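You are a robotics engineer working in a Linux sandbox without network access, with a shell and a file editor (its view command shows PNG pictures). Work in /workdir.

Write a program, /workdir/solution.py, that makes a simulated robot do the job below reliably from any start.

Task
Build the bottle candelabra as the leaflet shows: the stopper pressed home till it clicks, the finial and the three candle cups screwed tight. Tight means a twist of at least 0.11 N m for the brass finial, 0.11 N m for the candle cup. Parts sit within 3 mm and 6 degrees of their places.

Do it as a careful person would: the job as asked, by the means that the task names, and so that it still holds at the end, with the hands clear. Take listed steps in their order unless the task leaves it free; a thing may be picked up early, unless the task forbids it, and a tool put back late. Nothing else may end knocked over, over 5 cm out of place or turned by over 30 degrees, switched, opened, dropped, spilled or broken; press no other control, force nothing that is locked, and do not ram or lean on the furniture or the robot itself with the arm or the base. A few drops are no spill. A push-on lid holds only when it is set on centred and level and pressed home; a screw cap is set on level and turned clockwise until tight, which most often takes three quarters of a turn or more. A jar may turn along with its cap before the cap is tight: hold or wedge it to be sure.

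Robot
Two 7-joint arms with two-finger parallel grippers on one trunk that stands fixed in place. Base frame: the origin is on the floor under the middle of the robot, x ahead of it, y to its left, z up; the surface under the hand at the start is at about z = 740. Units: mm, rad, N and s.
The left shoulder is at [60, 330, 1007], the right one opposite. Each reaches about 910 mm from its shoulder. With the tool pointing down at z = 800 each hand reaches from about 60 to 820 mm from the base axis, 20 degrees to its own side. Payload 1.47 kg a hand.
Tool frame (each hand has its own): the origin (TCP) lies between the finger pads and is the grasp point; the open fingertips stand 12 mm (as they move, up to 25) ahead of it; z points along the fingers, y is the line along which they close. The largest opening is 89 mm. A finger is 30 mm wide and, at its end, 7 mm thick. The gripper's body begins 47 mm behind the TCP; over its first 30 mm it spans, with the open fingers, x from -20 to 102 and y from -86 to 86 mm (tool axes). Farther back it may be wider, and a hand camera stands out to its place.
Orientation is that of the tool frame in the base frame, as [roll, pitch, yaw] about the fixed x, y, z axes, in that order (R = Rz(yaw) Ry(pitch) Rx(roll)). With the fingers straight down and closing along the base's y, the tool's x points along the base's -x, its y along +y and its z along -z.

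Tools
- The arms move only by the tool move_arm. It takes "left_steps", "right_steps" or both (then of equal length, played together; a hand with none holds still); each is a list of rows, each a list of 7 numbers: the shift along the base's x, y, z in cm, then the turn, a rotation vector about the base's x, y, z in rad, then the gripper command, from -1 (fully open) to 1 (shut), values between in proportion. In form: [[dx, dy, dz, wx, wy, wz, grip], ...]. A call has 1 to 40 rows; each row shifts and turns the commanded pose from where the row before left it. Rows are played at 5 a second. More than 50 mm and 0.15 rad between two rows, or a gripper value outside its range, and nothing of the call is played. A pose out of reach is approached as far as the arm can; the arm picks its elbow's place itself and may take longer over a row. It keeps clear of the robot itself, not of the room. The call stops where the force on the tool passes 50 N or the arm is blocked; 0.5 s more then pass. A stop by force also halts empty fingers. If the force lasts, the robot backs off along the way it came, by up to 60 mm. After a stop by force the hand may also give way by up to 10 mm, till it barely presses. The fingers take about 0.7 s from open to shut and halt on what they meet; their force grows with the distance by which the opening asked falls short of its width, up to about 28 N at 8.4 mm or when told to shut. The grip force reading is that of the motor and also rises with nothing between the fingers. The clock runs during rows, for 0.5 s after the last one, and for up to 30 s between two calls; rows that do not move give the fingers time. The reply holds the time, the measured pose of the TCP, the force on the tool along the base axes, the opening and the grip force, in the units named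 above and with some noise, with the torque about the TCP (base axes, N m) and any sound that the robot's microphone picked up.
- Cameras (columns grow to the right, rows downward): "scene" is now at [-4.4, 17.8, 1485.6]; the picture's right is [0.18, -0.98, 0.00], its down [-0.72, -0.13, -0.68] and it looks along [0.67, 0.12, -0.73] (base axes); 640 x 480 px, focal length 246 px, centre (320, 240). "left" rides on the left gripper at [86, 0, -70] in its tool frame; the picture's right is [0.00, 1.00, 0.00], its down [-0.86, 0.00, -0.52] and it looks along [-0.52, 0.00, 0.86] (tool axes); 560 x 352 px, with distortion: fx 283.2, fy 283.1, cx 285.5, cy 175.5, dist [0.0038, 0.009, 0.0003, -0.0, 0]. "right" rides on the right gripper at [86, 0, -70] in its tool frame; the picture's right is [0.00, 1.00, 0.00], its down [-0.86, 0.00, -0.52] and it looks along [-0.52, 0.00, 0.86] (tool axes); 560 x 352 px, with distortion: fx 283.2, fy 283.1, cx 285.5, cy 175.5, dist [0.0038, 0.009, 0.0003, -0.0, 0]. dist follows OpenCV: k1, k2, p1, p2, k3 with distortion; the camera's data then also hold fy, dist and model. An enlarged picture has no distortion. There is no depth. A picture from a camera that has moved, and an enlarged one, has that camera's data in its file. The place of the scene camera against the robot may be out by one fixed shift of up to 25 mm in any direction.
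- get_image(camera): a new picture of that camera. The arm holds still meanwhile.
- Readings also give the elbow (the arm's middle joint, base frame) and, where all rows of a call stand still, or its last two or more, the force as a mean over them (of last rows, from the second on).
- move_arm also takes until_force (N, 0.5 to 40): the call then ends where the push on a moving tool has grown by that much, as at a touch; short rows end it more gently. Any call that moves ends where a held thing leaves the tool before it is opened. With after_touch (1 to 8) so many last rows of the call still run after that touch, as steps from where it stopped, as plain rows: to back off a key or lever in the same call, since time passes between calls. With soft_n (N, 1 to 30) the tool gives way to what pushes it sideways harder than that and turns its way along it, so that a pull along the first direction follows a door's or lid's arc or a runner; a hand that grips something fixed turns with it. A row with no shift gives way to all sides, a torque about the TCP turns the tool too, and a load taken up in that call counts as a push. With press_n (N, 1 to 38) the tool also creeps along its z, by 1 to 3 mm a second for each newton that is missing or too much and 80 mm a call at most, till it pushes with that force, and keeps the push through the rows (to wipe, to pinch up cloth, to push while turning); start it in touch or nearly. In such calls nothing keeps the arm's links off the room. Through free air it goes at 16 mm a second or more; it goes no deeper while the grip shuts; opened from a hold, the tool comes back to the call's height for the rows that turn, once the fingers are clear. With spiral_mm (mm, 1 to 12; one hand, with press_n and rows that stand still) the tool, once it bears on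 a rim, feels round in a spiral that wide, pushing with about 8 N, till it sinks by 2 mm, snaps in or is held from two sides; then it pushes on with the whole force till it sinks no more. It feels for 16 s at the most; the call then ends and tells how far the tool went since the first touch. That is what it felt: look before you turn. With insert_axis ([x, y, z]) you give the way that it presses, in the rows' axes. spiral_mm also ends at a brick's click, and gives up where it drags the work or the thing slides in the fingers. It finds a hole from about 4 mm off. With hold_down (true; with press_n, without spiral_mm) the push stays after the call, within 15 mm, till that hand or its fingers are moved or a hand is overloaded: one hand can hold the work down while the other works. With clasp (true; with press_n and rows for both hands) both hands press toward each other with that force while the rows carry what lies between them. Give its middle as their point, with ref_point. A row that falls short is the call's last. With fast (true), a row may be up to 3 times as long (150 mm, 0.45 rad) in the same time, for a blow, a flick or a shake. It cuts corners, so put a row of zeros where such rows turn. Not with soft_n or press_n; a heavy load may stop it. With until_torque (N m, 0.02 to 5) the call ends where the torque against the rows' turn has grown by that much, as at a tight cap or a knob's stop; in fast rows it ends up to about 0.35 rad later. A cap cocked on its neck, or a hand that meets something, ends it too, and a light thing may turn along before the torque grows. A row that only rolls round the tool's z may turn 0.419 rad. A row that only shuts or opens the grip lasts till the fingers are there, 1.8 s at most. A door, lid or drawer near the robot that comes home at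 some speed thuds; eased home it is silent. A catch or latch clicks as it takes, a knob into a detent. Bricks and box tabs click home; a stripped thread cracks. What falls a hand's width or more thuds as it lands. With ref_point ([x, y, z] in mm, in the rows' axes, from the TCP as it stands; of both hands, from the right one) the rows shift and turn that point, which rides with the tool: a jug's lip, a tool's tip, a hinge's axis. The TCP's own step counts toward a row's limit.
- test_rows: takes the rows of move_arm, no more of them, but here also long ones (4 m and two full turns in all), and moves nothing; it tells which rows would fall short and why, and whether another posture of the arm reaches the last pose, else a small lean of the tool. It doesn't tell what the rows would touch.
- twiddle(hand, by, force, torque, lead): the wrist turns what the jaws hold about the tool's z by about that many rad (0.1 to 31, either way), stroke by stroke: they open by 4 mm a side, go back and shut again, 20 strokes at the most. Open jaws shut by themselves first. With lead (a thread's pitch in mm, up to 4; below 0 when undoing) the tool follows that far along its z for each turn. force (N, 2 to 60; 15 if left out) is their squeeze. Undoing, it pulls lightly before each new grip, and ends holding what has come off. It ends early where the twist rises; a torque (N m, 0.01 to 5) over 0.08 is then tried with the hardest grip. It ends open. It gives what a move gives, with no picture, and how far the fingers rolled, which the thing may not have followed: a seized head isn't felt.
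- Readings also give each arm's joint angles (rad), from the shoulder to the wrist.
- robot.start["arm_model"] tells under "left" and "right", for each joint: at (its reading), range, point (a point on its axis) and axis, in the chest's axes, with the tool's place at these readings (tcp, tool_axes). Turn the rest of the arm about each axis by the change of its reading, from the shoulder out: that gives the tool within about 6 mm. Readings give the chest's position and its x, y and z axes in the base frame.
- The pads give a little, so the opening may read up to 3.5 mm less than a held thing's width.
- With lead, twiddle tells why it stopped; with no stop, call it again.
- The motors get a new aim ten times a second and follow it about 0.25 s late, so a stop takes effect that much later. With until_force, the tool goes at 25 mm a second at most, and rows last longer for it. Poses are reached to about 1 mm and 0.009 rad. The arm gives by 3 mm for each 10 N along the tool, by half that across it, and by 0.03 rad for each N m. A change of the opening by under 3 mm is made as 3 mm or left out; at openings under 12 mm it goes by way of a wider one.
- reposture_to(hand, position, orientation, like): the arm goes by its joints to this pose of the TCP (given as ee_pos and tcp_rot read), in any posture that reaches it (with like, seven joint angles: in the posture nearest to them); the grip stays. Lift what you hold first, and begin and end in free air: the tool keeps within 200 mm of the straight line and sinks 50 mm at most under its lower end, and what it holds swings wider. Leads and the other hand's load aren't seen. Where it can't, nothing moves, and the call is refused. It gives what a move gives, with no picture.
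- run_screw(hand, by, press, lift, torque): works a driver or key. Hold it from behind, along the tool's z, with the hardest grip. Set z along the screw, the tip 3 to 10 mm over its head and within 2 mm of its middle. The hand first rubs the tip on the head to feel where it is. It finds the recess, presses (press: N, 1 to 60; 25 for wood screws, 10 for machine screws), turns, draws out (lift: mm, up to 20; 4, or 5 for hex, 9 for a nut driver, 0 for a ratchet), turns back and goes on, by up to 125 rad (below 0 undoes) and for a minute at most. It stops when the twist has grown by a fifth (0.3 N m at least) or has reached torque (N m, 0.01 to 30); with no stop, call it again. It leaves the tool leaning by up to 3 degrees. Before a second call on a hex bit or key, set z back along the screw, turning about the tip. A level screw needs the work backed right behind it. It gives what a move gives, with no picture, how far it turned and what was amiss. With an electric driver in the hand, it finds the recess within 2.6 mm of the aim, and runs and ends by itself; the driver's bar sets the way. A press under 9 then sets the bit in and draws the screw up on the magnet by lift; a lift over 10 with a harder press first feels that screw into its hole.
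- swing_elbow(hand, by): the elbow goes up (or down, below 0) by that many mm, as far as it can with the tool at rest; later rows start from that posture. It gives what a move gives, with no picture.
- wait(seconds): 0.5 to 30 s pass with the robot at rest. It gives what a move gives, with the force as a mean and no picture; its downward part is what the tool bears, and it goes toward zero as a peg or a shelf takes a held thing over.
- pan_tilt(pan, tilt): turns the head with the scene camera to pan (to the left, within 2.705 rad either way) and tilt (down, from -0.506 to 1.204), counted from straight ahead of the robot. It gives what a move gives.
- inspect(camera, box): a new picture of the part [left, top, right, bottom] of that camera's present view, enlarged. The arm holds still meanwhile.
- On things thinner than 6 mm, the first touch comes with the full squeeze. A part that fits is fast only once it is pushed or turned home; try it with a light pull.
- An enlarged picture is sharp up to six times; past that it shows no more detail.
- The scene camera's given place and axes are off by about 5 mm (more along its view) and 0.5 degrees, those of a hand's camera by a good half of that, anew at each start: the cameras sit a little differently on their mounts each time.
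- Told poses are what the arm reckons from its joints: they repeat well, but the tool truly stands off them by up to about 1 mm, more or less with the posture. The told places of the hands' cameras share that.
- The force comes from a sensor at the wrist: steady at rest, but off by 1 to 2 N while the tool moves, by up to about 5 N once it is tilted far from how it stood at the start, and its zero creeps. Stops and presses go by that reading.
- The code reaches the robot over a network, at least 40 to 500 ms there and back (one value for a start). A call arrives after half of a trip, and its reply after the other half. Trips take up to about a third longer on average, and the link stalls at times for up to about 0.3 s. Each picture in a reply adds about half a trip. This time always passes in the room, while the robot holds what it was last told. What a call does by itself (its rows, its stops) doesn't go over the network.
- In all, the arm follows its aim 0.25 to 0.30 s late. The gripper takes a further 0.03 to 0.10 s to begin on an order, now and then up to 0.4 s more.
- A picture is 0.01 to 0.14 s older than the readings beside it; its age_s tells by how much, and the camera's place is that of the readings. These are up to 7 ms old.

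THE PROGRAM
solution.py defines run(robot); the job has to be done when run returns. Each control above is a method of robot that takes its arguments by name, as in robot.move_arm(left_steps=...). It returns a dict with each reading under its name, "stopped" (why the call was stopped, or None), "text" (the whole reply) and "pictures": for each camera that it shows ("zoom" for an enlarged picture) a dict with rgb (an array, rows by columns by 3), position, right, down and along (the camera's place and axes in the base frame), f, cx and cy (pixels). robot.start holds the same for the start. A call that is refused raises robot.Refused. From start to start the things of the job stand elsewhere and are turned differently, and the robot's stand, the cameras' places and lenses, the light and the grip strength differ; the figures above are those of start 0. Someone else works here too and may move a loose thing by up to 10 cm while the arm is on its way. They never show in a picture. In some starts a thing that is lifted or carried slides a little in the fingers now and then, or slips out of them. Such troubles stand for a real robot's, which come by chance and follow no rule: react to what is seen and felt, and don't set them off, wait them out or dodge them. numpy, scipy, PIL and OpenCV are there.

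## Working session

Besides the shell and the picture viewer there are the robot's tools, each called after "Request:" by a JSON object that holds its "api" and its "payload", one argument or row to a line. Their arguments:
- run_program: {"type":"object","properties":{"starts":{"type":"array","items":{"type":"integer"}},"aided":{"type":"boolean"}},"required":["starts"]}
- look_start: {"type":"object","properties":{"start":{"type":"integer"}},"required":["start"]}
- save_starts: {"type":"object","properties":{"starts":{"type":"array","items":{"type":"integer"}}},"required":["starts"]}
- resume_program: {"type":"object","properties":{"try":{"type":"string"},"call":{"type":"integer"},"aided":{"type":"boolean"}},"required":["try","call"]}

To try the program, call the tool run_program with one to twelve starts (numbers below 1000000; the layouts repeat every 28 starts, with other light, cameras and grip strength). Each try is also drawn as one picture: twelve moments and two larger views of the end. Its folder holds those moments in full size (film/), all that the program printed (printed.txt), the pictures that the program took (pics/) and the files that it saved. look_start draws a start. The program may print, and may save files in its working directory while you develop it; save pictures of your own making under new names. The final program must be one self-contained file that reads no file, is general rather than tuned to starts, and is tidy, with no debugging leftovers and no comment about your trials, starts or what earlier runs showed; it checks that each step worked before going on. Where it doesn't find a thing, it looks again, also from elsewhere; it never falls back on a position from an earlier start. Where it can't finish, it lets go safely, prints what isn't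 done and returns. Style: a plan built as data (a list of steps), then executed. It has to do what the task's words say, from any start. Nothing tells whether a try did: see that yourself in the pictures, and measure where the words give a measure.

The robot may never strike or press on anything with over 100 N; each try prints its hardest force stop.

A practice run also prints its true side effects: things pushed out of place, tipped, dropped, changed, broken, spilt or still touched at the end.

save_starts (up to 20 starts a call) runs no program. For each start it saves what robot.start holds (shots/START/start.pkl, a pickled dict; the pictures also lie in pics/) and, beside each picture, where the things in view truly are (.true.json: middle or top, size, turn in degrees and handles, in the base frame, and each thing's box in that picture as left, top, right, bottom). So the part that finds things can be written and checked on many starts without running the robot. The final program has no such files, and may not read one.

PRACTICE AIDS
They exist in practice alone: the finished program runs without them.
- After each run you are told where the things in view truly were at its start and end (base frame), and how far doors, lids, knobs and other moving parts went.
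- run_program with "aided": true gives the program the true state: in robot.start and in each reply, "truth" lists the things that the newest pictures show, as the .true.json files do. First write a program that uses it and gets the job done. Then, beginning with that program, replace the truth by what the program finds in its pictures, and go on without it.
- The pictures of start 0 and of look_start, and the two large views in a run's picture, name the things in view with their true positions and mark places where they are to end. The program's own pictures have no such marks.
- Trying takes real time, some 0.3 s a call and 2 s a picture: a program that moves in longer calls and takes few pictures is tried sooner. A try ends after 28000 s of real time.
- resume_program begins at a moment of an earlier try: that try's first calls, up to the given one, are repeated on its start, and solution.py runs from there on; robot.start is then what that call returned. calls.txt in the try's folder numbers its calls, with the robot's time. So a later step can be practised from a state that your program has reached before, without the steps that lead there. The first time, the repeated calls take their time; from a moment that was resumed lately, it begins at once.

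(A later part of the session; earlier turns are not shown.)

```bash
cd /workdir && cut -c1-260 runs/023_start0/log.txt
```

```text
== 0 calibrate the hand cameras (call 0, t 0)
#1 [1] calibrate l1 p=[362.1 147.6 1082.6] e=[0.0 0.0 0.0] az=-180.0 t=-0.0 F=[0.0 0.3 -0.2] T=[-0.05 0.00 0.00] w=88.7  
#3 [3] calibrate r1 p=[487.3 -223.3 1001.3] e=[0.0 0.0 0.0] az=179.9 t=0.0 F=[0.1 0.1 -0.3] T=[-0.01 0.01 0.00] w=88.7  
== 1 find the foot and the parts (call 4, t 3)
#5 [9] travel l25 p=[485.0 230.2 1030.1] e=[0.0 0.2 0.1] az=0.0 t=41.8 F=[0.0 -0.2 0.5] T=[0.04 0.11 0.00] w=88.7  
#6 [15] travel r25 p=[484.8 -129.6 1030.2] e=[-0.2 0.4 0.2] az=-0.1 t=42.2 F=[0.6 1.0 -0.5] T=[-0.10 0.02 -0.10] w=88.7  
   SURVEY (S4) cpu 25
      BOTTLE m=0.95 p=[709.1 206.9 748.2] lean=0 yaw=0 | true [710 210] z[749 899] yaw 0.0 tilt 0
      STOPPER m=0.95 p=[574.7 201.1 750.5] lean=1 yaw=-0 | true [575 205] z[751 807] yaw 0.0 tilt 0
      BRACKET m=0.94 p=[645.3 314.6 756.4] lean=0 yaw=-0 | true [645 315] z[756 794] yaw -90.0 tilt 0
      FINIAL m=0.85 p=[569.6 131.7 748.5] lean=0 yaw=-0 | true [570 135] z[749 781] yaw 0.0 tilt 0
      PAN m=1.00 p=[574.9 -144.4 748.7] lean=0 yaw=-0 | true [575 -143] z[749 760] yaw 0.0 tilt 0
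      PAN m=0.94 p=[574.8 -66.7 748.6] lean=0 yaw=-0 | true [575 -65] z[749 760] yaw 0.0 tilt 0
      PAN m=0.85 p=[574.6 -222.0 748.7] lean=0 yaw=0 | true [575 -221] z[749 760] yaw 0.0 tilt 0
      CUP m=1.00 p=[646.1 -146.2 748.6] lean=0 yaw=0 | true [647 -145] z[749 782] yaw 0.0 tilt 0
      CUP m=0.97 p=[646.1 -76.7 748.6] lean=0 yaw=-0 | true [647 -75] z[749 782] yaw 0.0 tilt 0
      CUP m=0.97 p=[646.3 -216.0 748.6] lean=0 yaw=0 | true [647 -215] z[749 782] yaw 0.0 tilt 0
      CANDLE m=0.97 p=[723.2 -211.2 748.4] lean=0 yaw=0 | true [725 -210] z[749 819] yaw 0.0 tilt 0
      CANDLE m=0.97 p=[723.2 -81.8 748.3] lean=0 yaw=0 | true [725 -80] z[749 819] yaw 0.0 tilt 0
      CANDLE m=0.92 p=[723.3 -146.6 748.4] lean=0 yaw=-0 | true [725 -145] z[749 819] yaw 0.0 tilt 0
== 2 set the bottle into the foot (call 12, t 15)
#13 [46] travel r7 p=[420.1 -339.8 1039.9] e=[0.1 0.2 -0.1] az=-0.0 t=42.1 F=[1.0 0.9 -0.6] T=[-0.10 0.04 -0.09] w=88.7  
#14 [49] travel l11 p=[708.5 206.1 954.3] e=[-0.1 -0.2 -0.4] az=-47.8 t=-0.2 F=[0.2 0.1 0.1] T=[-0.02 0.03 0.00] w=50.7  
   L1 pick_up BOTTLE m=0.81 p=[709.2 209.2 748.6] d=[0.1 2.4 0.4] lean=0.1 yaw=-0.0 tool=[-1.2 -3.0 205.7] | true [710 210] z[749 899] yaw 0.0 tilt 0
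#16 [52] settle l1 p=[709.4 209.8 954.6] e=[0.1 0.4 -0.4] az=-47.7 t=-0.1 F=[-0.2 -0.2 0.2] T=[0.03 -0.03 0.00] w=50.7  
#17 [53] settle l1 p=[709.4 208.5 955.9] e=[0.1 -0.9 0.9] az=-47.7 t=-0.1 F=[-0.1 -0.4 0.0] T=[0.06 -0.02 0.00] w=50.7  
#18 [54] settle l1 p=[709.5 209.8 954.7] e=[0.2 0.4 -0.3] az=-47.7 t=-0.1 F=[0.2 -0.2 0.1] T=[0.02 0.03 0.00] w=50.7  
#19 [55] settle l1 p=[709.4 209.6 955.2] e=[0.1 0.2 0.2] az=-47.7 t=0.6 F=[-0.2 -0.1 -0.1] T=[0.00 -0.03 0.00] w=50.7  
#20 [58] descend l11 p=[709.4 209.5 904.8] e=[0.1 0.1 -0.2] az=-47.7 t=-0.1 F=[-0.1 -0.2 0.7] T=[0.02 -0.01 0.00] w=50.7  
   L2 pick_up BOTTLE m=0.87 p=[709.3 209.6 748.8] d=[0.1 0.4 0.2] lean=0.1 yaw=-0.0 tool=[0.2 -0.3 156.0] | true [710 210] z[749 899] yaw 0.0 tilt 0
#22 [62] pick_up l1 p=[709.5 209.5 905.0] e=[0.2 0.1 -0.0] az=-47.7 t=-0.1 F=[0.1 -0.3 0.6] T=[0.04 0.03 0.00] w=26.5  
#23 [64] travel l7 p=[668.6 96.9 951.4] e=[-0.4 0.1 -0.6] az=-59.8 t=-0.5 F=[-0.2 -0.2 -1.7] T=[0.01 -0.02 0.00] w=26.5   | true [669 98] z[795 946] yaw -12.0 tilt 1
   L3 line_up BOTTLE m=0.78 p=[668.3 97.9 795.3] d=[0.3 -0.2 0.1] lean=0.4 yaw=-12.2 tool=[0.4 -0.4 156.1] | true [669 98] z[796 946] yaw -12.0 tilt 1
   L4 line_up FOOT m=0.98 p=[684.3 69.1 748.0] d=[-1.0 -0.3 -0.6] lean=0.3 yaw=-0.0 tool=[33.7 0.3 203.1] | true [685 70] z[749 784] yaw -90.0 tilt 0
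#26 [67] line_up l2 p=[684.0 69.4 951.3] e=[-0.1 0.4 0.1] az=-59.7 t=-0.5 F=[0.2 0.0 -1.3] T=[-0.02 0.02 0.00] w=26.5   | true [684 70] z[795 946] yaw -12.0 tilt 1
#27 [68] settle l1 p=[684.1 69.6 942.5] e=[0.0 0.6 -0.2] az=-59.7 t=-0.5 F=[-0.3 0.3 -1.4] T=[-0.05 -0.04 0.00] w=26.5   | true [684 70] z[787 937] yaw -12.0 tilt 1
#28 [69] settle l1 p=[684.2 68.3 942.3] e=[0.1 -0.7 -0.4] az=-59.7 t=-0.1 F=[0.2 0.1 -1.7] T=[-0.03 0.03 0.00] w=26.5   | true [685 68] z[786 937] yaw -12.0 tilt 0
#29 [70] settle l1 p=[684.2 69.5 943.3] e=[0.1 0.5 0.6] az=-59.7 t=-0.1 F=[0.3 -0.1 -1.8] T=[0.01 0.05 0.00] w=26.5   | true [685 69] z[787 937] yaw -12.0 tilt 0
#30 [72] settle l1 p=[684.4 68.3 942.4] e=[0.3 -0.7 -0.3] az=-59.7 t=-0.1 F=[0.2 0.0 -1.8] T=[-0.01 0.04 0.00] w=26.5   | true [685 68] z[787 937] yaw -12.0 tilt 0
#31 [76] descend l19 p=[683.6 69.3 915.1] e=[-0.5 0.3 0.6] az=-59.7 t=-0.3 F=[0.2 0.2 -0.1] T=[-0.03 0.02 0.00] w=26.5   | true [684 70] z[759 910] yaw -12.0 tilt 1
#32 [78] set_on l1 p=[683.6 69.0 914.4] e=[-0.5 0.0 -0.1] az=-59.7 t=-0.3 F=[0.3 0.1 0.2] T=[-0.02 0.05 0.00] w=50.7  
   L5 set_on BOTTLE m=0.77 p=[685.0 69.9 758.7] d=[0.1 -0.6 -0.3] lean=0.2 yaw=-12.0 tool=[0.7 -0.3 155.7] | true [685 71] z[759 909] yaw -12.0 tilt 0
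== 3 set the stopper into the bottle (call 33, t 78)
#34 [83] travel l14 p=[573.7 201.8 849.2] e=[-1.0 0.5 -0.3] az=-66.3 t=-0.1 F=[0.0 0.0 0.4] T=[-0.01 -0.01 0.00] w=54.1  
   L6 pick_up STOPPER m=0.92 p=[574.6 204.8 750.6] d=[-0.1 3.8 0.1] lean=0.5 yaw=-0.0 tool=[-2.2 -1.7 98.6] | true [575 205] z[751 807] yaw 0.0 tilt 0
#36 [85] settle l1 p=[574.0 205.3 849.5] e=[-0.6 0.3 -0.0] az=-66.3 t=-0.1 F=[0.0 0.1 0.6] T=[-0.02 -0.01 0.00] w=54.1  
#37 [86] settle l1 p=[574.0 205.3 849.5] e=[-0.6 0.3 -0.0] az=-66.3 t=-0.1 F=[0.1 0.1 0.5] T=[-0.02 0.01 0.00] w=54.1  
#38 [87] settle l1 p=[575.5 204.4 849.3] e=[0.9 -0.6 -0.2] az=-65.8 t=-0.3 F=[0.1 0.1 0.1] T=[-0.02 0.02 0.00] w=54.1  
#39 [88] settle l1 p=[573.8 205.2 849.5] e=[-0.8 0.2 -0.0] az=-65.8 t=0.4 F=[-0.1 -0.3 0.5] T=[0.03 -0.01 0.00] w=54.1  
#40 [91] descend l10 p=[575.1 205.2 799.4] e=[0.5 0.2 -0.1] az=-66.1 t=-0.3 F=[-0.2 -0.2 0.3] T=[0.02 -0.03 0.00] w=54.1  
   L7 pick_up STOPPER m=0.93 p=[574.7 205.0 750.5] d=[0.1 0.2 -0.1] lean=0.1 yaw=-0.0 tool=[0.3 0.4 48.9] | true [575 205] z[751 807] yaw 0.0 tilt 0
#42 [94] pick_up l1 p=[575.1 205.1 799.7] e=[0.5 0.1 0.2] az=-66.1 t=-0.2 F=[-0.1 0.1 0.2] T=[-0.01 -0.03 0.00] w=29.6  
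#43 [96] travel l9 p=[668.5 96.6 970.2] e=[0.0 -0.3 -0.1] az=-59.9 t=-0.5 F=[-0.3 0.0 -0.3] T=[-0.01 -0.05 -0.01] w=29.6   | true [669 97] z[922 978] yaw 6.0 tilt 0
   L8 line_up STOPPER m=0.95 p=[668.4 96.8 921.2] d=[0.4 0.0 0.3] lean=0.3 yaw=6.1 tool=[0.3 -0.1 49.0] | true [669 97] z[921 978] yaw 6.0 tilt 0
   L9 line_up BOTTLE m=0.75 p=[685.0 70.0 759.1] d=[0.7 0.8 0.1] lean=0.3 yaw=0.0 tool=[33.2 -1.3 210.8] | true [685 71] z[759 909] yaw -12.0 tilt 0
#46 [100] line_up l2 p=[685.8 71.2 970.7] e=[1.1 0.5 0.6] az=-59.9 t=-0.5 F=[-0.1 0.1 -0.2] T=[-0.02 -0.02 -0.01] w=29.6   | true [686 71] z[922 978] yaw 6.0 tilt 0
#47 [101] settle l1 p=[684.8 70.8 961.5] e=[0.1 0.1 -0.1] az=-59.9 t=-0.5 F=[-0.3 0.2 -0.2] T=[-0.04 -0.04 -0.01] w=29.6   | true [685 71] z[913 969] yaw 6.0 tilt 0
#48 [105] descend l16 p=[684.6 70.5 938.0] e=[-0.1 -0.2 0.4] az=-59.4 t=0.1 F=[0.4 0.2 -0.4] T=[-0.05 0.06 0.00] w=29.6   | true [685 71] z[889 946] yaw 7.0 tilt 1
#49 [106] set_on l1 p=[684.6 70.5 937.9] e=[-0.1 -0.2 0.3] az=-59.4 t=0.1 F=[0.2 0.2 0.3] T=[-0.04 0.02 0.00] w=53.0  
   L10 set_on STOPPER m=0.90 p=[684.8 70.3 887.9] d=[-0.2 -0.0 -1.1] lean=0.1 yaw=6.7 tool=[0.2 0.2 50.0] | true [685 70] z[888 944] yaw 6.0 tilt 0
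== 4 press the stopper home (call 50, t 106)
#51 [109] travel l3 p=[684.0 69.1 955.1] e=[-0.3 -0.1 0.0] az=-59.4 t=0.1 F=[0.2 0.0 0.1] T=[0.00 0.03 0.00] w=50.3  
   L11 press_home STOPPER m=0.89 p=[685.0 69.9 888.2] d=[0.7 0.7 -0.3] lean=0.2 yaw=0.0 tool=[-0.3 -1.0 66.9] | true [685 70] z[888 944] yaw 6.0 tilt 0
#53 [112] press_home l1 p=[684.0 69.3 955.0] e=[-0.3 0.1 -0.1] az=-59.4 t=0.1 F=[-0.2 0.1 0.3] T=[-0.03 -0.03 0.00] w=13.3  
#54 [113] settle l1 p=[685.1 70.7 951.7] e=[0.1 0.6 -0.0] az=-59.4 t=0.1 F=[-0.1 0.2 0.0] T=[-0.03 0.00 0.00] w=13.3  
#55 [114] settle l1 p=[685.3 69.1 951.9] e=[0.3 -1.0 0.2] az=-59.9 t=-0.1 F=[0.2 -0.5 0.0] T=[0.06 0.03 0.00] w=13.3  
#56 [115] settle l1 p=[685.3 70.4 952.1] e=[0.3 0.3 0.4] az=-59.4 t=0.1 F=[-0.2 0.0 0.3] T=[-0.01 -0.02 0.00] w=13.3  
#57 [116] settle l1 p=[684.0 70.1 950.6] e=[-1.0 -0.0 -1.1] az=-59.4 t=0.1 F=[0.1 -0.1 0.4] T=[0.01 0.01 0.00] w=13.3  
#58 [117] press_home l2 p=[684.5 69.8 948.8] e=[0.5 -0.3 1.2] az=-59.4 t=0.1 F=[0.0 0.2 0.1] T=[-0.04 0.00 0.00] w=13.3  
#59 [119] press_home l2 p=[684.8 70.0 947.4] e=[0.8 -0.1 2.8] az=-59.4 t=0.1 F=[0.0 0.1 2.3] T=[-0.02 0.03 -0.01] w=13.3  
#60 [120] press_home l2 p=[685.2 69.8 947.3] e=[1.2 -0.3 5.7] az=-59.4 t=0.2 F=[-1.0 0.4 6.3] T=[0.05 0.05 0.00] w=13.3  
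#61 [121] press_home l2 p=[685.0 69.8 947.2] e=[1.0 -0.3 8.6] az=-59.4 t=0.4 F=[-1.1 0.7 10.1] T=[0.07 0.05 0.00] w=13.3  
#62 [123] press_home l2 p=[685.2 69.9 947.2] e=[1.2 -0.2 11.6] az=-59.4 t=0.5 F=[-2.1 0.4 13.0] T=[0.06 0.06 0.00] w=13.3  
#63 [124] press_home l2 p=[685.2 69.9 947.1] e=[1.2 -0.2 14.5] az=-59.4 t=0.7 F=[-2.2 0.6 16.3] T=[0.07 0.13 -0.01] w=13.3  
#64 [125] press_home l2 p=[685.6 69.7 946.9] e=[1.6 -0.4 17.3] az=-59.4 t=0.8 F=[-3.1 1.1 19.6] T=[0.06 0.14 0.00] w=13.3  
#65 [127] press_home l2 p=[685.8 69.4 946.3] e=[1.8 -0.7 19.7] az=-59.4 t=0.8 F=[-4.1 1.5 22.3] T=[0.05 0.17 0.01] w=13.3  heard: snap 
#66 [129] press_home l5 p=[685.7 70.5 955.1] e=[0.7 0.4 0.4] az=-59.8 t=0.0 F=[-0.3 0.1 -0.1] T=[-0.04 -0.04 0.00] w=13.3  
== 5 set the bracket on the stopper (call 66, t 129)
#67 [134] travel l18 p=[629.5 344.3 829.9] e=[1.1 0.3 0.5] az=-60.5 t=0.1 F=[-0.2 0.2 -0.1] T=[-0.04 -0.02 0.00] w=30.3  
   L12 pick_up BRACKET m=0.93 p=[644.8 315.1 756.0] d=[-0.5 0.5 -0.4] lean=0.2 yaw=-0.1 tool=[32.8 0.9 74.0] | true [645 315] z[756 794] yaw -90.0 tilt 0
#69 [135] settle l1 p=[628.2 344.3 830.2] e=[0.3 -0.2 1.2] az=-60.4 t=0.1 F=[-0.2 0.1 0.1] T=[-0.03 -0.03 0.00] w=30.3  
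#70 [136] settle l1 p=[628.4 344.9 828.0] e=[0.5 0.4 -1.0] az=-60.0 t=-0.4 F=[0.0 0.0 0.0] T=[-0.01 0.00 0.00] w=30.3  
#71 [138] settle l1 p=[627.5 344.3 829.3] e=[-0.4 -0.2 0.3] az=-59.9 t=0.1 F=[-0.4 0.1 0.7] T=[-0.02 -0.05 0.00] w=30.3  
#72 [139] settle l1 p=[628.0 344.3 829.3] e=[0.1 -0.2 0.3] az=-60.0 t=0.1 F=[-0.1 0.0 0.1] T=[-0.01 -0.01 -0.01] w=30.3  
#73 [142] descend l11 p=[628.0 344.9 778.5] e=[0.1 0.4 -0.5] az=-60.0 t=0.1 F=[0.0 0.1 0.2] T=[-0.03 0.00 0.00] w=30.3  
   L13 pick_up BRACKET m=0.84 p=[644.6 315.3 755.9] d=[-0.3 0.3 -0.0] lean=0.2 yaw=-0.1 tool=[33.9 0.4 22.6] | true [645 315] z[756 794] yaw -90.0 tilt 0
#75 [144] pick_up l1 p=[628.1 345.0 778.8] e=[0.2 0.5 -0.2] az=-60.4 t=0.1 F=[0.3 0.0 0.1] T=[0.01 0.01 0.01] w=6.8  
#76 [148] travel l11 p=[651.8 126.9 977.4] e=[0.1 0.5 -0.4] az=-60.4 t=-0.1 F=[-0.2 0.1 -0.7] T=[0.01 -0.01 0.00] w=6.8   | true [669 97] z[954 993] yaw -90.0 tilt 0
   L14 line_up BRACKET m=0.79 p=[668.5 97.4 954.8] d=[0.3 0.1 0.4] lean=0.2 yaw=-0.3 tool=[33.9 -0.0 22.6] | true [669 97] z[954 993] yaw -90.0 tilt 0
   L15 line_up STOPPER m=0.85 p=[685.2 70.2 886.8] d=[0.9 1.0 -0.2] lean=0.2 yaw=-0.0 tool=[66.0 -1.1 90.4] | true [686 70] z[887 943] yaw 6.0 tilt 0
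#79 [152] line_up l2 p=[668.1 100.4 977.0] e=[0.0 0.7 -0.2] az=-59.8 t=0.0 F=[0.1 0.0 -1.3] T=[0.03 0.01 0.00] w=6.8   | true [686 71] z[954 993] yaw -90.0 tilt 0
#80 [153] settle l1 p=[668.2 99.7 969.0] e=[0.0 -0.0 0.3] az=-59.8 t=0.0 F=[0.3 0.0 -1.0] T=[0.02 0.05 0.00] w=6.8   | true [686 70] z[945 984] yaw -90.0 tilt 0
#81 [157] descend l18 p=[667.8 100.0 943.0] e=[-0.5 0.2 -0.2] az=-60.3 t=-0.1 F=[0.3 -0.3 -0.6] T=[0.03 0.04 0.01] w=6.8   | true [685 70] z[919 959] yaw -90.0 tilt 0
#82 [159] set_on l1 p=[667.8 100.0 943.0] e=[-0.5 0.2 -0.2] az=-60.3 t=-0.1 F=[0.4 0.0 0.1] T=[-0.01 0.05 0.01] w=29.9  
   L16 set_on BRACKET m=0.87 p=[684.6 70.5 920.2] d=[-0.0 -0.0 -0.1] lean=0.3 yaw=-0.4 tool=[34.0 0.0 22.7] | true [685 70] z[920 958] yaw -90.0 tilt 0
== 6 start the finial on its thread (call 83, t 159)
#84 [164] travel l16 p=[569.6 132.1 826.3] e=[0.0 0.4 -0.8] az=-58.5 t=-0.0 F=[0.1 -0.1 0.1] T=[0.01 0.00 0.00] w=45.2  
   L17 pick_up FINIAL m=0.94 p=[569.8 134.6 748.5] d=[0.3 3.0 -0.1] lean=0.6 yaw=0.0 tool=[-2.0 -1.4 77.8] | true [570 135] z[749 781] yaw 0.0 tilt 0
#86 [166] settle l1 p=[570.1 135.6 826.7] e=[0.3 0.9 -0.4] az=-58.5 t=0.1 F=[0.0 0.1 0.0] T=[-0.02 0.00 0.00] w=45.2  
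#87 [167] settle l1 p=[569.2 133.9 826.6] e=[-0.6 -0.8 -0.5] az=-58.5 t=0.1 F=[0.0 0.0 0.1] T=[-0.01 -0.01 0.00] w=45.2  
#88 [168] settle l1 p=[570.2 135.4 828.0] e=[0.4 0.7 0.9] az=-58.0 t=-0.1 F=[0.0 -0.3 0.0] T=[0.04 0.00 0.00] w=45.2  
#89 [170] settle l1 p=[569.9 134.4 826.4] e=[0.1 -0.3 -0.7] az=-58.5 t=0.1 F=[0.4 -0.1 0.1] T=[0.01 0.05 0.00] w=45.2  
#90 [172] descend l10 p=[569.5 134.8 777.6] e=[-0.3 0.1 0.5] az=-58.0 t=0.0 F=[0.4 -0.4 0.2] T=[0.05 0.06 0.01] w=45.2  
   L18 pick_up FINIAL m=0.87 p=[570.0 134.4 748.6] d=[0.2 -0.2 0.1] lean=0.8 yaw=0.0 tool=[0.6 -0.2 29.0] | true [570 135] z[749 781] yaw 0.0 tilt 0
#92 [175] pick_up l1 p=[569.5 134.8 777.7] e=[-0.3 0.1 0.6] az=-58.0 t=0.0 F=[0.2 0.0 0.4] T=[0.01 0.03 0.00] w=22.1  
#93 [180] travel l16 p=[668.0 96.9 983.9] e=[0.1 0.0 -0.0] az=-59.6 t=-1.0 F=[-0.1 -0.1 -0.5] T=[0.01 -0.02 0.00] w=22.1   | true [668 97] z[955 988] yaw -2.0 tilt 1
#94 [184] travel r13 p=[558.8 70.4 849.6] e=[-0.5 0.4 0.6] az=-0.2 t=75.0 F=[1.6 1.0 -0.3] T=[-0.02 0.00 -0.14] w=88.7  
   L19 steady BOTTLE m=0.93 p=[686.7 70.2 759.3] d=[2.4 1.0 0.3] lean=0.1 yaw=0.0 tool=[-54.2 -0.0 146.9] | true [686 70] z[759 909] yaw -12.0 tilt 0
#96 [188] steady r7 p=[683.9 69.8 814.7] e=[0.3 -0.5 0.4] az=-0.4 t=75.0 F=[1.7 1.1 0.0] T=[-0.03 0.07 -0.15] w=88.7  
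#97 [190] settle r1 p=[683.5 71.3 814.0] e=[-0.1 1.0 -0.3] az=-0.3 t=75.0 F=[1.9 1.0 -0.3] T=[-0.02 0.01 -0.14] w=88.7  
#98 [191] settle r1 p=[683.7 70.2 814.1] e=[0.1 -0.1 -0.2] az=-0.4 t=75.0 F=[1.7 1.1 -0.2] T=[-0.02 0.01 -0.16] w=88.7  
#99 [193] steady r1 p=[683.5 70.5 814.2] e=[-0.2 0.3 0.1] az=-0.3 t=75.0 F=[1.2 3.4 0.1] T=[0.01 0.04 -0.15] w=57.1  
   L20 line_up FINIAL m=0.85 p=[667.7 97.0 954.7] d=[-0.4 0.1 -0.2] lean=0.2 yaw=-1.5 tool=[0.3 0.1 29.3] | true [668 97] z[955 988] yaw -2.0 tilt 1
   L21 line_up STOPPER m=0.87 p=[685.7 69.4 886.9] d=[1.4 0.2 -0.1] lean=0.6 yaw=-0.0 tool=[34.5 -1.3 96.5] | true [686 70] z[887 943] yaw 6.0 tilt 0
#102 [197] line_up l2 p=[685.6 69.5 984.9] e=[0.1 -0.2 0.9] az=-59.6 t=-1.0 F=[-0.3 -0.1 0.0] T=[-0.01 -0.04 0.01] w=22.1   | true [686 70] z[956 989] yaw -2.0 tilt 1
#103 [198] settle l1 p=[685.6 69.6 976.3] e=[0.1 -0.1 0.8] az=-59.6 t=-1.0 F=[-0.2 0.2 -0.2] T=[-0.04 -0.03 0.00] w=22.1   | true [686 70] z[947 980] yaw -1.0 tilt 1
#104 [200] settle l1 p=[685.7 69.4 974.9] e=[0.2 -0.3 -0.6] az=-59.6 t=-1.0 F=[0.3 0.2 -0.3] T=[-0.03 0.04 0.00] w=22.1   | true [686 70] z[946 979] yaw -1.0 tilt 1
#105 [201] settle l1 p=[685.7 69.4 975.8] e=[0.2 -0.3 0.3] az=-59.6 t=-1.0 F=[0.0 0.1 -0.5] T=[-0.03 0.00 0.00] w=22.1   | true [686 70] z[947 979] yaw -1.0 tilt 1
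#106 [202] settle l1 p=[684.5 70.3 975.1] e=[-1.0 0.6 -0.4] az=-59.6 t=-0.6 F=[0.4 -0.5 -0.1] T=[0.06 0.05 0.01] w=22.1   | true [685 70] z[946 979] yaw -1.0 tilt 1
#107 [203] descend l3 p=[686.0 69.4 972.7] e=[0.5 -0.3 0.7] az=-59.6 t=-1.1 F=[0.1 0.0 0.1] T=[-0.02 0.01 0.00] w=22.1   | true [686 70] z[944 976] yaw -1.0 tilt 0
#108 [204] thread_catches l1 p=[686.0 69.2 971.2] e=[0.5 -0.5 0.2] az=-59.6 t=-1.1 F=[0.1 0.0 -0.5] T=[-0.03 0.05 0.01] w=22.1   | true [686 70] z[943 975] yaw -1.0 tilt 0
#109 [206] thread_catches l1 p=[685.9 69.2 971.2] e=[0.4 -0.5 1.2] az=-59.6 t=-1.0 F=[-0.2 0.0 1.3] T=[0.00 0.08 0.00] w=22.1   | true [686 70] z[942 975] yaw -1.0 tilt 0
#110 [210] thread_catches l16 p=[686.1 69.2 970.9] e=[-0.1 -0.1 1.2] az=-177.7 t=-0.9 F=[-0.6 0.5 2.8] T=[-0.09 -0.02 0.01] w=22.1   | true [686 69] z[942 974] yaw -119.0 tilt 0
#111 [211] thread_catches l2 p=[686.4 69.4 971.1] e=[0.2 0.1 -2.6] az=-177.5 t=-0.8 F=[-0.7 0.2 -4.6] T=[-0.09 -0.04 -0.02] w=22.1   | true [686 70] z[942 974] yaw -119.0 tilt 0
#112 [212] thread_catches l1 p=[686.5 69.1 971.0] e=[0.3 -0.2 -0.2] az=-177.5 t=-0.8 F=[-1.0 0.0 -2.8] T=[0.01 0.08 -0.02] w=22.1   | true [687 69] z[942 974] yaw -119.0 tilt 0
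#113 [213] set_on l1 p=[686.6 69.2 971.5] e=[0.4 -0.1 0.3] az=-177.5 t=-0.8 F=[0.0 -0.1 0.2] T=[0.00 0.00 0.00] w=32.6  
   L22 set_on FINIAL m=0.92 p=[685.4 69.2 941.8] d=[-1.2 0.0 0.1] lean=1.2 yaw=-119.4 tool=[1.7 0.1 29.7] | true [686 69] z[942 974] yaw -119.0 tilt 0
== 7 screw the finial tight (call 114, t 213)
   L23 screw_tight FINIAL m=0.91 p=[685.3 69.2 941.9] d=[1.0 -0.0 -0.9] lean=1.0 yaw=-0.0 tool=[1.7 0.1 29.6] | true [686 69] z[942 974] yaw -119.0 tilt 0
#116 [218] settle l1 p=[685.7 69.9 970.8] e=[0.3 0.7 0.3] az=-177.4 t=-0.2 F=[0.0 -0.1 0.2] T=[0.02 0.00 0.00] w=32.6  
#117 [219] settle l1 p=[685.5 68.3 970.5] e=[0.1 -0.9 -0.0] az=-177.5 t=-0.1 F=[-0.2 0.0 -0.1] T=[-0.01 -0.02 0.00] w=32.6  
#118 [220] settle l1 p=[685.5 69.2 970.8] e=[0.1 0.0 0.3] az=-178.0 t=0.4 F=[-0.1 0.1 0.2] T=[-0.03 -0.01 0.00] w=32.6  
#119 [229] screw_tight l40 p=[685.7 69.1 970.3] e=[0.3 -0.1 -0.2] az=117.5 t=-0.4 F=[1.3 0.0 0.3] T=[0.00 0.02 0.01] w=22.1  
#120 [238] stroke l38 p=[685.8 69.1 969.2] e=[0.4 -0.1 -0.5] az=-177.4 t=-0.2 F=[0.4 -0.1 0.2] T=[-0.06 0.04 0.01] w=22.1  
#121 [248] screw_tight l40 p=[685.4 69.6 969.3] e=[0.0 0.4 -0.4] az=117.7 t=-0.3 F=[0.0 -0.2 -0.1] T=[0.01 -0.02 0.01] w=21.8  
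#122 [256] stroke l38 p=[685.1 69.1 968.7] e=[-0.3 -0.1 -0.2] az=-177.3 t=-0.1 F=[0.0 -0.1 0.8] T=[-0.01 0.02 0.00] w=21.8  
#123 [266] screw_tight l40 p=[685.5 69.3 968.5] e=[0.1 0.1 -0.4] az=117.5 t=-0.2 F=[0.5 -0.4 0.2] T=[0.02 0.03 0.00] w=21.1  
#124 [274] stroke l38 p=[685.4 69.3 967.9] e=[0.0 0.1 -0.1] az=-177.4 t=-0.2 F=[0.3 -0.2 0.3] T=[0.02 0.00 0.01] w=21.1  
#125 [284] screw_tight l40 p=[685.4 69.8 967.9] e=[0.0 0.6 -0.1] az=117.6 t=-0.3 F=[0.0 0.1 0.3] T=[-0.02 -0.01 0.00] w=21.8  
#126 [293] stroke l38 p=[685.0 68.9 966.9] e=[-0.4 -0.3 -0.3] az=-177.6 t=0.0 F=[-0.1 -0.1 0.8] T=[0.05 -0.01 0.00] w=21.8  
#127 [302] screw_tight l40 p=[685.2 69.0 966.9] e=[-0.2 -0.2 -0.3] az=117.5 t=-0.3 F=[0.3 0.0 0.5] T=[-0.04 0.01 0.01] w=22.1  
#128 [311] stroke l38 p=[685.5 69.2 966.2] e=[0.1 0.0 -0.2] az=-177.5 t=-0.3 F=[0.4 -0.1 0.5] T=[0.04 0.01 0.00] w=22.1  
#129 [321] screw_tight l40 p=[685.3 69.4 965.8] e=[-0.1 0.2 -0.6] az=117.5 t=-0.3 F=[0.0 0.1 0.1] T=[-0.02 -0.04 0.01] w=22.1  
#130 [330] stroke l38 p=[685.2 68.9 965.1] e=[-0.2 -0.3 -0.5] az=-177.5 t=-0.3 F=[0.4 0.1 0.4] T=[0.01 0.03 0.02] w=22.1  
#131 [339] screw_tight l40 p=[685.2 69.0 965.6] e=[-0.2 -0.2 0.0] az=117.5 t=-0.3 F=[0.4 -0.2 1.2] T=[0.00 0.01 0.02] w=21.8  
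#132 [343] stroke l38 p=[685.1 68.9 965.3] e=[-0.3 -0.3 0.5] az=23.5 t=-0.1 F=[0.2 -0.3 0.5] T=[0.02 0.02 0.00] w=21.1 row 14 (left hand): the torque grew by the amount asked; the commanded pose is  
#133 [348] screw_tight l40 p=[684.7 68.8 964.7] e=[-0.7 -0.4 0.4] az=171.6 t=-0.2 F=[0.4 -0.1 0.2] T=[0.03 0.06 0.00] w=33.7  
#134 [349] screw_tight l21 p=[684.9 68.8 964.5] e=[-0.5 -0.4 0.2] az=172.6 t=-0.1 F=[0.2 0.0 0.0] T=[0.00 0.02 0.01] w=33.7  
   MISHAP the fingers missed the finial
#135 [351] recover l1 p=[684.7 68.5 964.4] e=[-0.7 -0.7 0.1] az=172.6 t=-0.1 F=[0.3 -0.1 0.2] T=[0.01 0.05 0.00] w=57.5  
#136 [353] travel l19 p=[684.4 69.4 974.4] e=[264.4 -370.6 -65.6] az=172.5 t=-0.4 F=[-0.1 0.2 0.6] T=[-0.01 0.00 -0.01] w=57.5  
   MISHAP the left hand did not get there: out of reach
#137 [354] travel l26 p=[683.0 69.1 980.1] e=[263.0 -370.9 -59.9] az=172.4 t=-0.4 F=[0.2 -0.2 0.3] T=[0.02 0.04 0.01] w=57.5  
   MISHAP the left hand did not get there: out of reach
#138 [356] travel l26 p=[681.4 68.5 986.9] e=[261.4 -371.5 -53.1] az=171.9 t=-0.4 F=[-0.1 -0.4 0.0] T=[0.05 0.01 0.02] w=57.5  
   MISHAP the left hand did not get there: out of reach
   L24 screw_tight FINIAL m=0.88 p=[685.3 68.7 936.9] d=[1.0 -0.5 -5.9] lean=0.9 yaw=-0.0 tool=[-3.5 1.0 50.0] | true [686 69] z[937 969] yaw 171.0 tilt 0
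#140 [359] settle l1 p=[685.7 69.6 965.2] e=[0.3 0.9 -0.3] az=171.9 t=-0.2 F=[0.1 -0.4 0.0] T=[0.05 0.01 0.00] w=57.5  
#141 [360] settle l1 p=[685.1 68.4 965.3] e=[-0.3 -0.3 -0.2] az=171.9 t=0.0 F=[-0.1 0.3 0.3] T=[-0.04 -0.02 -0.01] w=57.5  
#142 [361] settle l1 p=[685.1 68.4 965.5] e=[-0.3 -0.3 -0.0] az=171.9 t=0.0 F=[-0.2 0.1 0.1] T=[-0.02 -0.02 0.01] w=57.5  
#143 [362] settle l1 p=[686.0 68.7 965.6] e=[0.6 -0.0 0.1] az=171.9 t=0.0 F=[0.1 -0.2 -0.1] T=[0.03 0.01 0.01] w=57.5  
#144 [366] screw_tight l9 p=[685.1 69.4 966.3] e=[-0.3 0.7 0.8] az=117.3 t=-0.1 F=[0.9 0.8 0.5] T=[-0.03 0.01 0.00] w=22.1  
#145 [368] stroke l38 p=[685.3 69.1 966.3] e=[-0.1 0.4 1.6] az=116.2 t=0.0 F=[0.1 0.5 0.2] T=[0.01 -0.02 -0.12] w=22.1 row 2 (left hand): the torque grew by the amount asked; the commanded pose is n 
#146 [371] screw_tight l40 p=[684.9 69.4 964.3] e=[-0.5 0.7 -0.2] az=173.2 t=0.0 F=[0.1 -0.1 0.0] T=[0.01 0.02 0.00] w=32.6  
#147 [372] screw_tight l9 p=[684.8 69.2 964.2] e=[-0.6 0.5 -0.3] az=173.5 t=0.0 F=[-0.1 -0.1 0.3] T=[0.01 -0.01 0.01] w=32.6  
   MISHAP the fingers missed the finial
#148 [373] recover l1 p=[684.8 69.3 964.2] e=[-0.6 0.6 -0.3] az=173.5 t=0.0 F=[0.2 -0.1 0.3] T=[0.01 0.03 0.01] w=56.8  
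#149 [375] travel l19 p=[683.2 69.3 970.8] e=[263.2 -370.7 -69.2] az=173.0 t=-0.5 F=[0.0 -0.2 0.1] T=[0.02 0.01 0.01] w=56.8  
   MISHAP the left hand did not get there: out of reach
#150 [376] travel l27 p=[682.1 68.9 976.5] e=[262.1 -371.1 -63.5] az=173.0 t=-0.4 F=[0.2 -0.2 0.1] T=[0.02 0.04 0.00] w=56.8  
   MISHAP the left hand did not get there: out of reach
#151 [378] travel l26 p=[681.2 69.1 982.8] e=[261.2 -370.9 -57.2] az=173.0 t=-0.5 F=[-0.1 -0.5 -0.3] T=[0.07 -0.02 0.01] w=56.8  
   MISHAP the left hand did not get there: out of reach
   L25 screw_tight FINIAL m=0.89 p=[685.1 68.5 936.5] d=[0.8 -0.7 -6.3] lean=0.7 yaw=-0.0 tool=[-3.6 -0.2 46.4] | true [686 69] z[937 969] yaw 176.0 tilt 0
#153 [381] settle l1 p=[685.8 68.8 965.2] e=[0.6 0.3 0.1] az=173.0 t=0.0 F=[0.1 -0.3 -0.2] T=[0.03 0.01 0.01] w=56.8  
#154 [382] settle l1 p=[684.8 68.9 964.9] e=[-0.4 0.4 -0.2] az=173.1 t=0.0 F=[-0.3 0.0 0.0] T=[-0.01 -0.04 0.00] w=56.8  
#155 [383] settle l1 p=[684.8 68.8 964.9] e=[-0.4 0.3 -0.2] az=173.0 t=0.0 F=[-0.5 -0.2 0.1] T=[0.02 -0.06 0.00] w=56.8  
#156 [384] settle l1 p=[684.8 67.7 965.2] e=[-0.4 -0.8 0.1] az=173.0 t=0.0 F=[-0.2 0.0 -0.1] T=[-0.01 -0.02 0.00] w=56.8  
#157 [388] screw_tight l10 p=[686.0 68.3 965.0] e=[0.8 -0.2 -0.1] az=117.3 t=0.0 F=[-0.2 -1.7 0.3] T=[0.03 -0.04 -0.01] w=22.1  
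#158 [390] stroke l38 p=[685.7 68.8 964.9] e=[0.5 0.3 0.6] az=102.0 t=0.0 F=[0.3 -0.8 0.3] T=[0.03 0.10 -0.14] w=20.7 row 3 (left hand): the torque grew by the amount asked; the commanded pose is n 
#159 [393] screw_tight l40 p=[684.6 68.5 964.0] e=[-0.6 -0.0 -0.0] az=173.1 t=-0.0 F=[0.2 -0.1 0.4] T=[0.01 0.04 0.01] w=33.3  
#160 [394] screw_tight l11 p=[684.4 69.4 963.9] e=[-0.8 0.9 -0.1] az=173.6 t=-0.2 F=[-0.1 0.0 0.3] T=[-0.01 -0.01 0.01] w=33.3  
   MISHAP the fingers missed the finial
#161 [396] recover l1 p=[684.4 69.5 963.7] e=[-0.8 1.0 -0.3] az=173.5 t=-0.2 F=[0.0 0.0 0.4] T=[0.00 0.00 0.01] w=57.1  
#162 [397] travel l19 p=[683.3 69.7 969.1] e=[263.3 -370.3 -70.9] az=173.5 t=-0.2 F=[0.2 -0.3 0.0] T=[0.05 0.03 0.01] w=57.1  
   MISHAP the left hand did not get there: out of reach
#163 [399] travel l27 p=[682.1 68.3 975.5] e=[262.1 -371.7 -64.5] az=173.1 t=-0.6 F=[-0.1 -0.4 0.3] T=[0.04 0.01 0.01] w=57.1  
   MISHAP the left hand did not get there: out of reach
#164 [400] travel l26 p=[681.0 68.9 981.2] e=[261.0 -371.1 -58.8] az=173.0 t=-0.7 F=[-0.3 -0.1 -0.2] T=[0.01 -0.03 0.00] w=57.1  
   MISHAP the left hand did not get there: out of reach
```

```bash
cd /workdir && for s in 2 3 4; do echo "--- $s"; sed -n '/== 7/,$p' runs/023_start$s/log.txt | grep -E "stroke|screw_tight" | cut -c1-230 | awk 'NR>8' | head -24; done; grep -l "torque grew" runs/*/log.txt runs/*/printed.txt 2>/dev/null | head -20
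```

```text
--- 2
#118 [243] stroke l38 p=[684.9 71.1 968.2] e=[-0.0 0.3 0.6] az=-177.8 t=-0.2 F=[0.1 -0.5 0.0] T=[0.03 -0.05 -0.01] w=21.1  
#119 [252] screw_tight l40 p=[685.2 71.6 967.3] e=[0.3 0.8 -0.3] az=117.3 t=-0.3 F=[-0.5 -0.3 0.2] T=[-0.01 -0.03 0.02] w=21.6  
#120 [260] stroke l38 p=[684.4 71.1 966.4] e=[-0.5 0.3 -0.4] az=-177.6 t=-0.1 F=[-0.2 -0.2 0.3] T=[-0.01 -0.03 0.00] w=21.6  
#121 [270] screw_tight l40 p=[685.2 71.6 967.0] e=[0.3 0.8 0.2] az=117.3 t=-0.2 F=[-0.5 0.3 0.3] T=[-0.02 -0.08 0.02] w=22.1  
#122 [278] stroke l38 p=[684.7 71.2 966.0] e=[-0.2 0.4 -0.0] az=-177.6 t=-0.2 F=[-0.3 -0.3 0.3] T=[-0.03 -0.05 -0.01] w=22.1  
#123 [288] screw_tight l40 p=[684.9 71.5 965.7] e=[-0.0 0.7 -0.3] az=117.1 t=-0.1 F=[-0.2 0.7 0.2] T=[-0.01 -0.06 0.01] w=22.1  
#124 [291] stroke l38 p=[686.2 71.3 965.6] e=[1.3 0.5 0.4] az=22.3 t=-0.1 F=[0.3 0.0 0.2] T=[-0.03 -0.07 -0.07] w=22.1 row 13 (left hand): the torque grew by the amount asked; the commanded pose is  
#125 [297] screw_tight l40 p=[683.8 72.8 964.4] e=[-1.1 2.0 -0.3] az=173.9 t=-0.2 F=[-0.7 0.3 0.1] T=[-0.04 -0.11 0.00] w=32.8  
#126 [299] screw_tight l21 p=[683.5 71.6 964.2] e=[-1.4 0.8 -0.5] az=174.5 t=-0.2 F=[-0.4 0.0 0.2] T=[0.01 -0.07 0.00] w=32.8  
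   L24 screw_tight FINIAL m=0.89 p=[684.9 70.8 937.1] d=[1.0 0.8 -5.7] lean=0.6 yaw=0.0 tool=[-3.9 0.1 43.1] | true [685 71] z[937 969] yaw 180.0 tilt 0
#136 [312] screw_tight l10 p=[685.2 70.2 965.7] e=[0.2 -0.6 -0.0] az=117.5 t=0.0 F=[0.2 0.7 -0.2] T=[-0.02 -0.09 -0.01] w=21.6  
#137 [313] stroke l38 p=[685.1 70.5 965.7] e=[0.1 -0.3 0.8] az=106.0 t=0.1 F=[0.1 1.1 0.5] T=[0.02 -0.04 -0.14] w=20.8 row 3 (left hand): the torque grew by the amount asked; the commanded pose is n 
#138 [316] screw_tight l40 p=[683.8 70.7 964.5] e=[-1.2 -0.1 -0.2] az=173.9 t=0.0 F=[-0.4 0.3 -0.1] T=[-0.03 -0.07 0.00] w=33.3  
#139 [317] screw_tight l10 p=[683.8 71.2 964.3] e=[-1.2 0.4 -0.4] az=174.4 t=-0.5 F=[-0.5 0.2 -0.1] T=[-0.02 -0.08 0.00] w=33.3  
   L25 screw_tight FINIAL m=0.91 p=[684.9 70.6 937.0] d=[1.0 0.6 -5.8] lean=0.6 yaw=0.0 tool=[-3.5 -1.4 43.7] | true [685 71] z[937 969] yaw 177.0 tilt 0
#149 [330] screw_tight l10 p=[685.5 69.7 966.3] e=[0.6 -0.9 0.7] az=117.3 t=-0.1 F=[-0.2 0.5 0.2] T=[-0.01 -0.06 -0.02] w=22.1  
#150 [332] stroke l38 p=[685.4 70.0 966.3] e=[0.5 -0.6 1.5] az=104.0 t=-0.1 F=[-0.2 1.0 0.1] T=[-0.02 -0.04 -0.12] w=20.8 row 3 (left hand): the torque grew by the amount asked; the commanded pose is n 
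#151 [335] screw_tight l40 p=[684.0 71.0 964.4] e=[-0.9 0.4 -0.1] az=173.9 t=-0.1 F=[-0.4 0.3 0.1] T=[-0.02 -0.06 0.00] w=33.3  
#152 [335] screw_tight l10 p=[684.0 70.9 964.4] e=[-0.9 0.3 -0.1] az=174.3 t=-0.1 F=[-0.4 0.3 0.1] T=[-0.02 -0.06 0.00] w=33.3  
--- 3
#125 [249] stroke l38 p=[684.7 68.7 967.9] e=[-0.4 -0.2 0.3] az=-177.6 t=-0.2 F=[1.0 -0.9 2.6] T=[0.00 0.03 0.01] w=21.3  
#126 [259] screw_tight l40 p=[685.0 68.7 967.6] e=[-0.1 -0.2 0.0] az=117.5 t=-0.2 F=[0.2 0.0 -0.2] T=[-0.02 -0.02 0.02] w=21.7  
#127 [267] stroke l38 p=[684.8 68.5 966.9] e=[-0.3 -0.4 0.1] az=-177.6 t=-0.2 F=[-0.4 0.0 0.1] T=[-0.01 0.01 0.00] w=21.7  
#128 [276] screw_tight l40 p=[684.9 68.9 967.0] e=[-0.2 0.0 0.2] az=117.3 t=0.1 F=[0.1 0.5 0.3] T=[-0.02 -0.04 0.02] w=22.0  
#129 [284] stroke l38 p=[684.7 68.6 966.1] e=[-0.4 -0.3 0.2] az=-177.7 t=-0.1 F=[-0.6 -0.5 -0.1] T=[0.01 -0.05 0.00] w=22.0  
#130 [294] screw_tight l40 p=[684.6 69.0 965.9] e=[-0.5 0.1 -0.0] az=117.3 t=-0.1 F=[0.3 0.4 0.7] T=[-0.01 0.05 0.02] w=22.0  
#131 [297] stroke l38 p=[685.6 68.5 965.6] e=[0.5 -0.4 0.5] az=23.3 t=0.2 F=[0.4 0.2 0.1] T=[-0.02 -0.03 -0.10] w=21.7 row 13 (left hand): the torque grew by the amount asked; the commanded pose is  
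#132 [303] screw_tight l40 p=[684.4 68.5 965.2] e=[-0.7 -0.4 0.5] az=171.6 t=0.0 F=[-0.3 -0.4 0.3] T=[0.03 -0.05 0.00] w=33.8  
#133 [303] screw_tight l21 p=[684.5 68.2 964.8] e=[-0.6 -0.7 0.1] az=172.4 t=-0.1 F=[-0.2 0.0 -0.1] T=[0.01 -0.05 0.01] w=33.8  
   L26 screw_tight FINIAL m=0.92 p=[685.0 68.4 936.6] d=[0.8 -2.0 -6.2] lean=0.8 yaw=0.0 tool=[2.4 -0.1 34.9] | true [685 68] z[937 969] yaw 178.0 tilt 0
#143 [328] screw_tight l25 p=[684.9 68.2 965.5] e=[-0.0 -0.3 0.3] az=117.3 t=-0.1 F=[0.3 -0.1 0.0] T=[0.01 -0.03 0.00] w=21.7  
#144 [329] stroke l38 p=[684.8 68.0 965.5] e=[-0.1 -0.5 1.1] az=104.5 t=0.0 F=[0.5 0.3 0.2] T=[-0.02 -0.07 -0.13] w=20.9 row 3 (left hand): the torque grew by the amount asked; the commanded pose is n 
#145 [332] screw_tight l40 p=[685.2 68.1 964.4] e=[0.3 -0.4 0.2] az=173.3 t=-0.3 F=[0.0 0.3 0.1] T=[-0.02 -0.03 0.00] w=33.1  
#146 [333] screw_tight l10 p=[685.0 68.0 964.4] e=[0.1 -0.5 0.2] az=173.2 t=-0.2 F=[-0.1 0.1 0.0] T=[-0.01 -0.03 0.00] w=33.1  
   L27 screw_tight FINIAL m=0.89 p=[684.7 68.5 937.0] d=[0.5 -1.9 -5.8] lean=0.7 yaw=-0.0 tool=[-3.5 1.1 45.2] | true [685 68] z[937 969] yaw 176.0 tilt 0
#154 [344] screw_tight l10 p=[685.3 68.6 965.4] e=[0.5 0.1 -0.2] az=117.4 t=0.2 F=[-0.2 0.2 0.2] T=[-0.01 -0.06 -0.01] w=22.0  
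#155 [346] stroke l38 p=[685.3 69.0 965.4] e=[0.5 0.5 0.6] az=102.7 t=0.3 F=[-0.1 0.7 -0.1] T=[0.04 -0.07 -0.16] w=20.9 row 3 (left hand): the torque grew by the amount asked; the commanded pose is n 
#156 [349] screw_tight l40 p=[683.8 68.3 964.5] e=[-1.0 -0.2 -0.1] az=173.4 t=-0.2 F=[-0.2 0.2 -0.1] T=[-0.01 -0.05 0.00] w=33.1  
#157 [350] screw_tight l11 p=[683.7 68.8 964.3] e=[-1.1 0.3 -0.3] az=173.9 t=-0.2 F=[-0.2 0.1 -0.1] T=[-0.01 -0.05 0.01] w=33.1  
--- 4
#118 [242] stroke l38 p=[685.0 68.8 967.5] e=[-0.2 -0.2 0.3] az=-177.7 t=-0.3 F=[-0.7 0.2 0.1] T=[-0.03 -0.12 0.00] w=21.2  
#119 [252] screw_tight l40 p=[685.1 69.4 967.1] e=[-0.1 0.4 -0.1] az=117.2 t=0.0 F=[-0.5 0.4 0.0] T=[-0.03 -0.06 0.03] w=21.6  
#120 [260] stroke l38 p=[685.0 69.1 966.1] e=[-0.2 0.1 -0.3] az=-177.9 t=0.0 F=[-2.0 0.1 0.4] T=[0.00 -0.04 0.00] w=21.6  
#121 [269] screw_tight l40 p=[685.5 69.0 965.7] e=[0.3 0.0 -0.7] az=117.3 t=-0.1 F=[-0.6 0.4 0.1] T=[-0.08 -0.05 0.02] w=22.0  
#122 [278] stroke l38 p=[685.7 69.0 964.9] e=[0.5 0.0 -0.6] az=-177.8 t=-0.0 F=[-1.1 -0.2 -0.1] T=[-0.05 -0.06 -0.01] w=22.0  
#123 [288] screw_tight l40 p=[685.4 69.3 965.9] e=[0.2 0.3 0.4] az=117.4 t=-0.2 F=[-0.5 0.1 0.0] T=[-0.01 -0.06 0.01] w=22.0  
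#124 [291] stroke l38 p=[685.9 69.1 965.7] e=[0.7 0.1 1.0] az=25.7 t=0.0 F=[-0.1 0.3 0.1] T=[0.02 -0.05 -0.08] w=21.6 row 13 (left hand): the torque grew by the amount asked; the commanded pose is  
#125 [297] screw_tight l40 p=[684.2 68.9 963.4] e=[-1.0 -0.1 -0.9] az=172.5 t=-0.2 F=[0.0 0.0 -0.1] T=[0.00 0.00 0.01] w=34.0  
#126 [298] screw_tight l20 p=[684.9 70.5 963.5] e=[-0.3 1.5 -0.8] az=173.6 t=-0.3 F=[-0.3 0.1 0.1] T=[-0.02 -0.05 0.00] w=34.0  
   L24 screw_tight FINIAL m=0.88 p=[685.3 68.7 937.0] d=[1.1 -1.9 -5.8] lean=0.3 yaw=-0.0 tool=[-3.6 0.1 41.6] | true [686 69] z[937 969] yaw -108.0 tilt 0
#136 [311] screw_tight l10 p=[685.6 68.4 964.6] e=[0.3 -0.3 -1.0] az=117.1 t=-0.1 F=[-0.1 0.3 0.2] T=[-0.05 -0.07 -0.01] w=21.6  
#137 [312] stroke l38 p=[685.4 68.0 964.8] e=[0.1 -0.7 0.0] az=105.7 t=0.0 F=[-0.7 0.9 0.2] T=[0.02 -0.13 -0.15] w=20.8 row 3 (left hand): the torque grew by the amount asked; the commanded pose is n 
#138 [315] screw_tight l40 p=[684.5 69.3 964.4] e=[-0.8 0.6 -0.2] az=173.6 t=-0.1 F=[-0.5 0.0 0.4] T=[0.00 -0.07 0.00] w=33.2  
#139 [316] screw_tight l10 p=[683.7 69.0 963.3] e=[-1.6 0.3 -1.3] az=174.1 t=-0.1 F=[-0.4 -0.1 0.4] T=[0.01 -0.06 0.01] w=33.2  
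   L25 screw_tight FINIAL m=0.89 p=[685.2 68.5 937.0] d=[1.0 -2.1 -5.8] lean=0.4 yaw=-0.0 tool=[-3.9 0.3 44.8] | true [685 69] z[937 969] yaw -110.0 tilt 0
#149 [329] screw_tight l10 p=[685.7 67.9 966.1] e=[0.5 -0.6 0.5] az=117.1 t=-0.1 F=[-0.5 0.0 0.0] T=[0.01 -0.08 -0.01] w=22.0  
#150 [330] stroke l38 p=[685.7 67.1 965.9] e=[0.5 -1.4 1.1] az=104.0 t=0.0 F=[-0.2 0.4 0.3] T=[0.00 -0.03 -0.16] w=20.8 row 3 (left hand): the torque grew by the amount asked; the commanded pose is n 
#151 [333] screw_tight l40 p=[684.4 69.4 964.1] e=[-0.8 0.9 -0.5] az=173.8 t=-0.2 F=[-0.7 0.2 0.3] T=[-0.01 -0.10 0.00] w=33.2  
#152 [334] screw_tight l10 p=[683.5 69.8 963.4] e=[-1.7 1.3 -1.2] az=174.2 t=-0.2 F=[-0.3 -0.3 0.1] T=[0.04 -0.05 0.00] w=33.2  
runs/023_start0/log.txt
runs/023_start2/log.txt
runs/023_start3/log.txt
runs/023_start4/log.txt
runs/014_start1/printed.txt
runs/016_start1/printed.txt
runs/020_start2/printed.txt
runs/020_start3/printed.txt
runs/020_start4/printed.txt
```

```bash
cd /workdir && tail -30 runs/023_start0/calls.txt | cut -c1-250; sed -n 128,134p runs/023_start0/calls.txt | cut -c1-600
```

```text
135 350.9 s move_arm
136 352.6 s move_arm
137 354.2 s move_arm
138 355.7 s move_arm
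139 356.1 s inspect
140 358.9 s move_arm
141 360.2 s move_arm
142 361.3 s move_arm
143 362.4 s move_arm
144 366.4 s move_arm
145 367.6 s move_arm
146 370.6 s move_arm
147 371.7 s move_arm
148 373.0 s move_arm
149 374.6 s move_arm
150 376.1 s move_arm
151 377.7 s move_arm
152 378.1 s inspect
153 380.8 s move_arm
154 381.9 s move_arm
155 383.1 s move_arm
156 384.3 s move_arm
157 388.0 s move_arm
158 389.6 s move_arm
159 393.0 s move_arm
160 394.1 s move_arm
161 395.6 s move_arm
162 397.2 s move_arm
163 398.8 s move_arm
164 400.3 s move_arm
128 311.0 s move_arm
129 321.0 s move_arm
130 329.5 s move_arm
131 339.2 s move_arm
132 342.8 s move_arm
133 348.2 s move_arm
134 349.3 s move_arm
```

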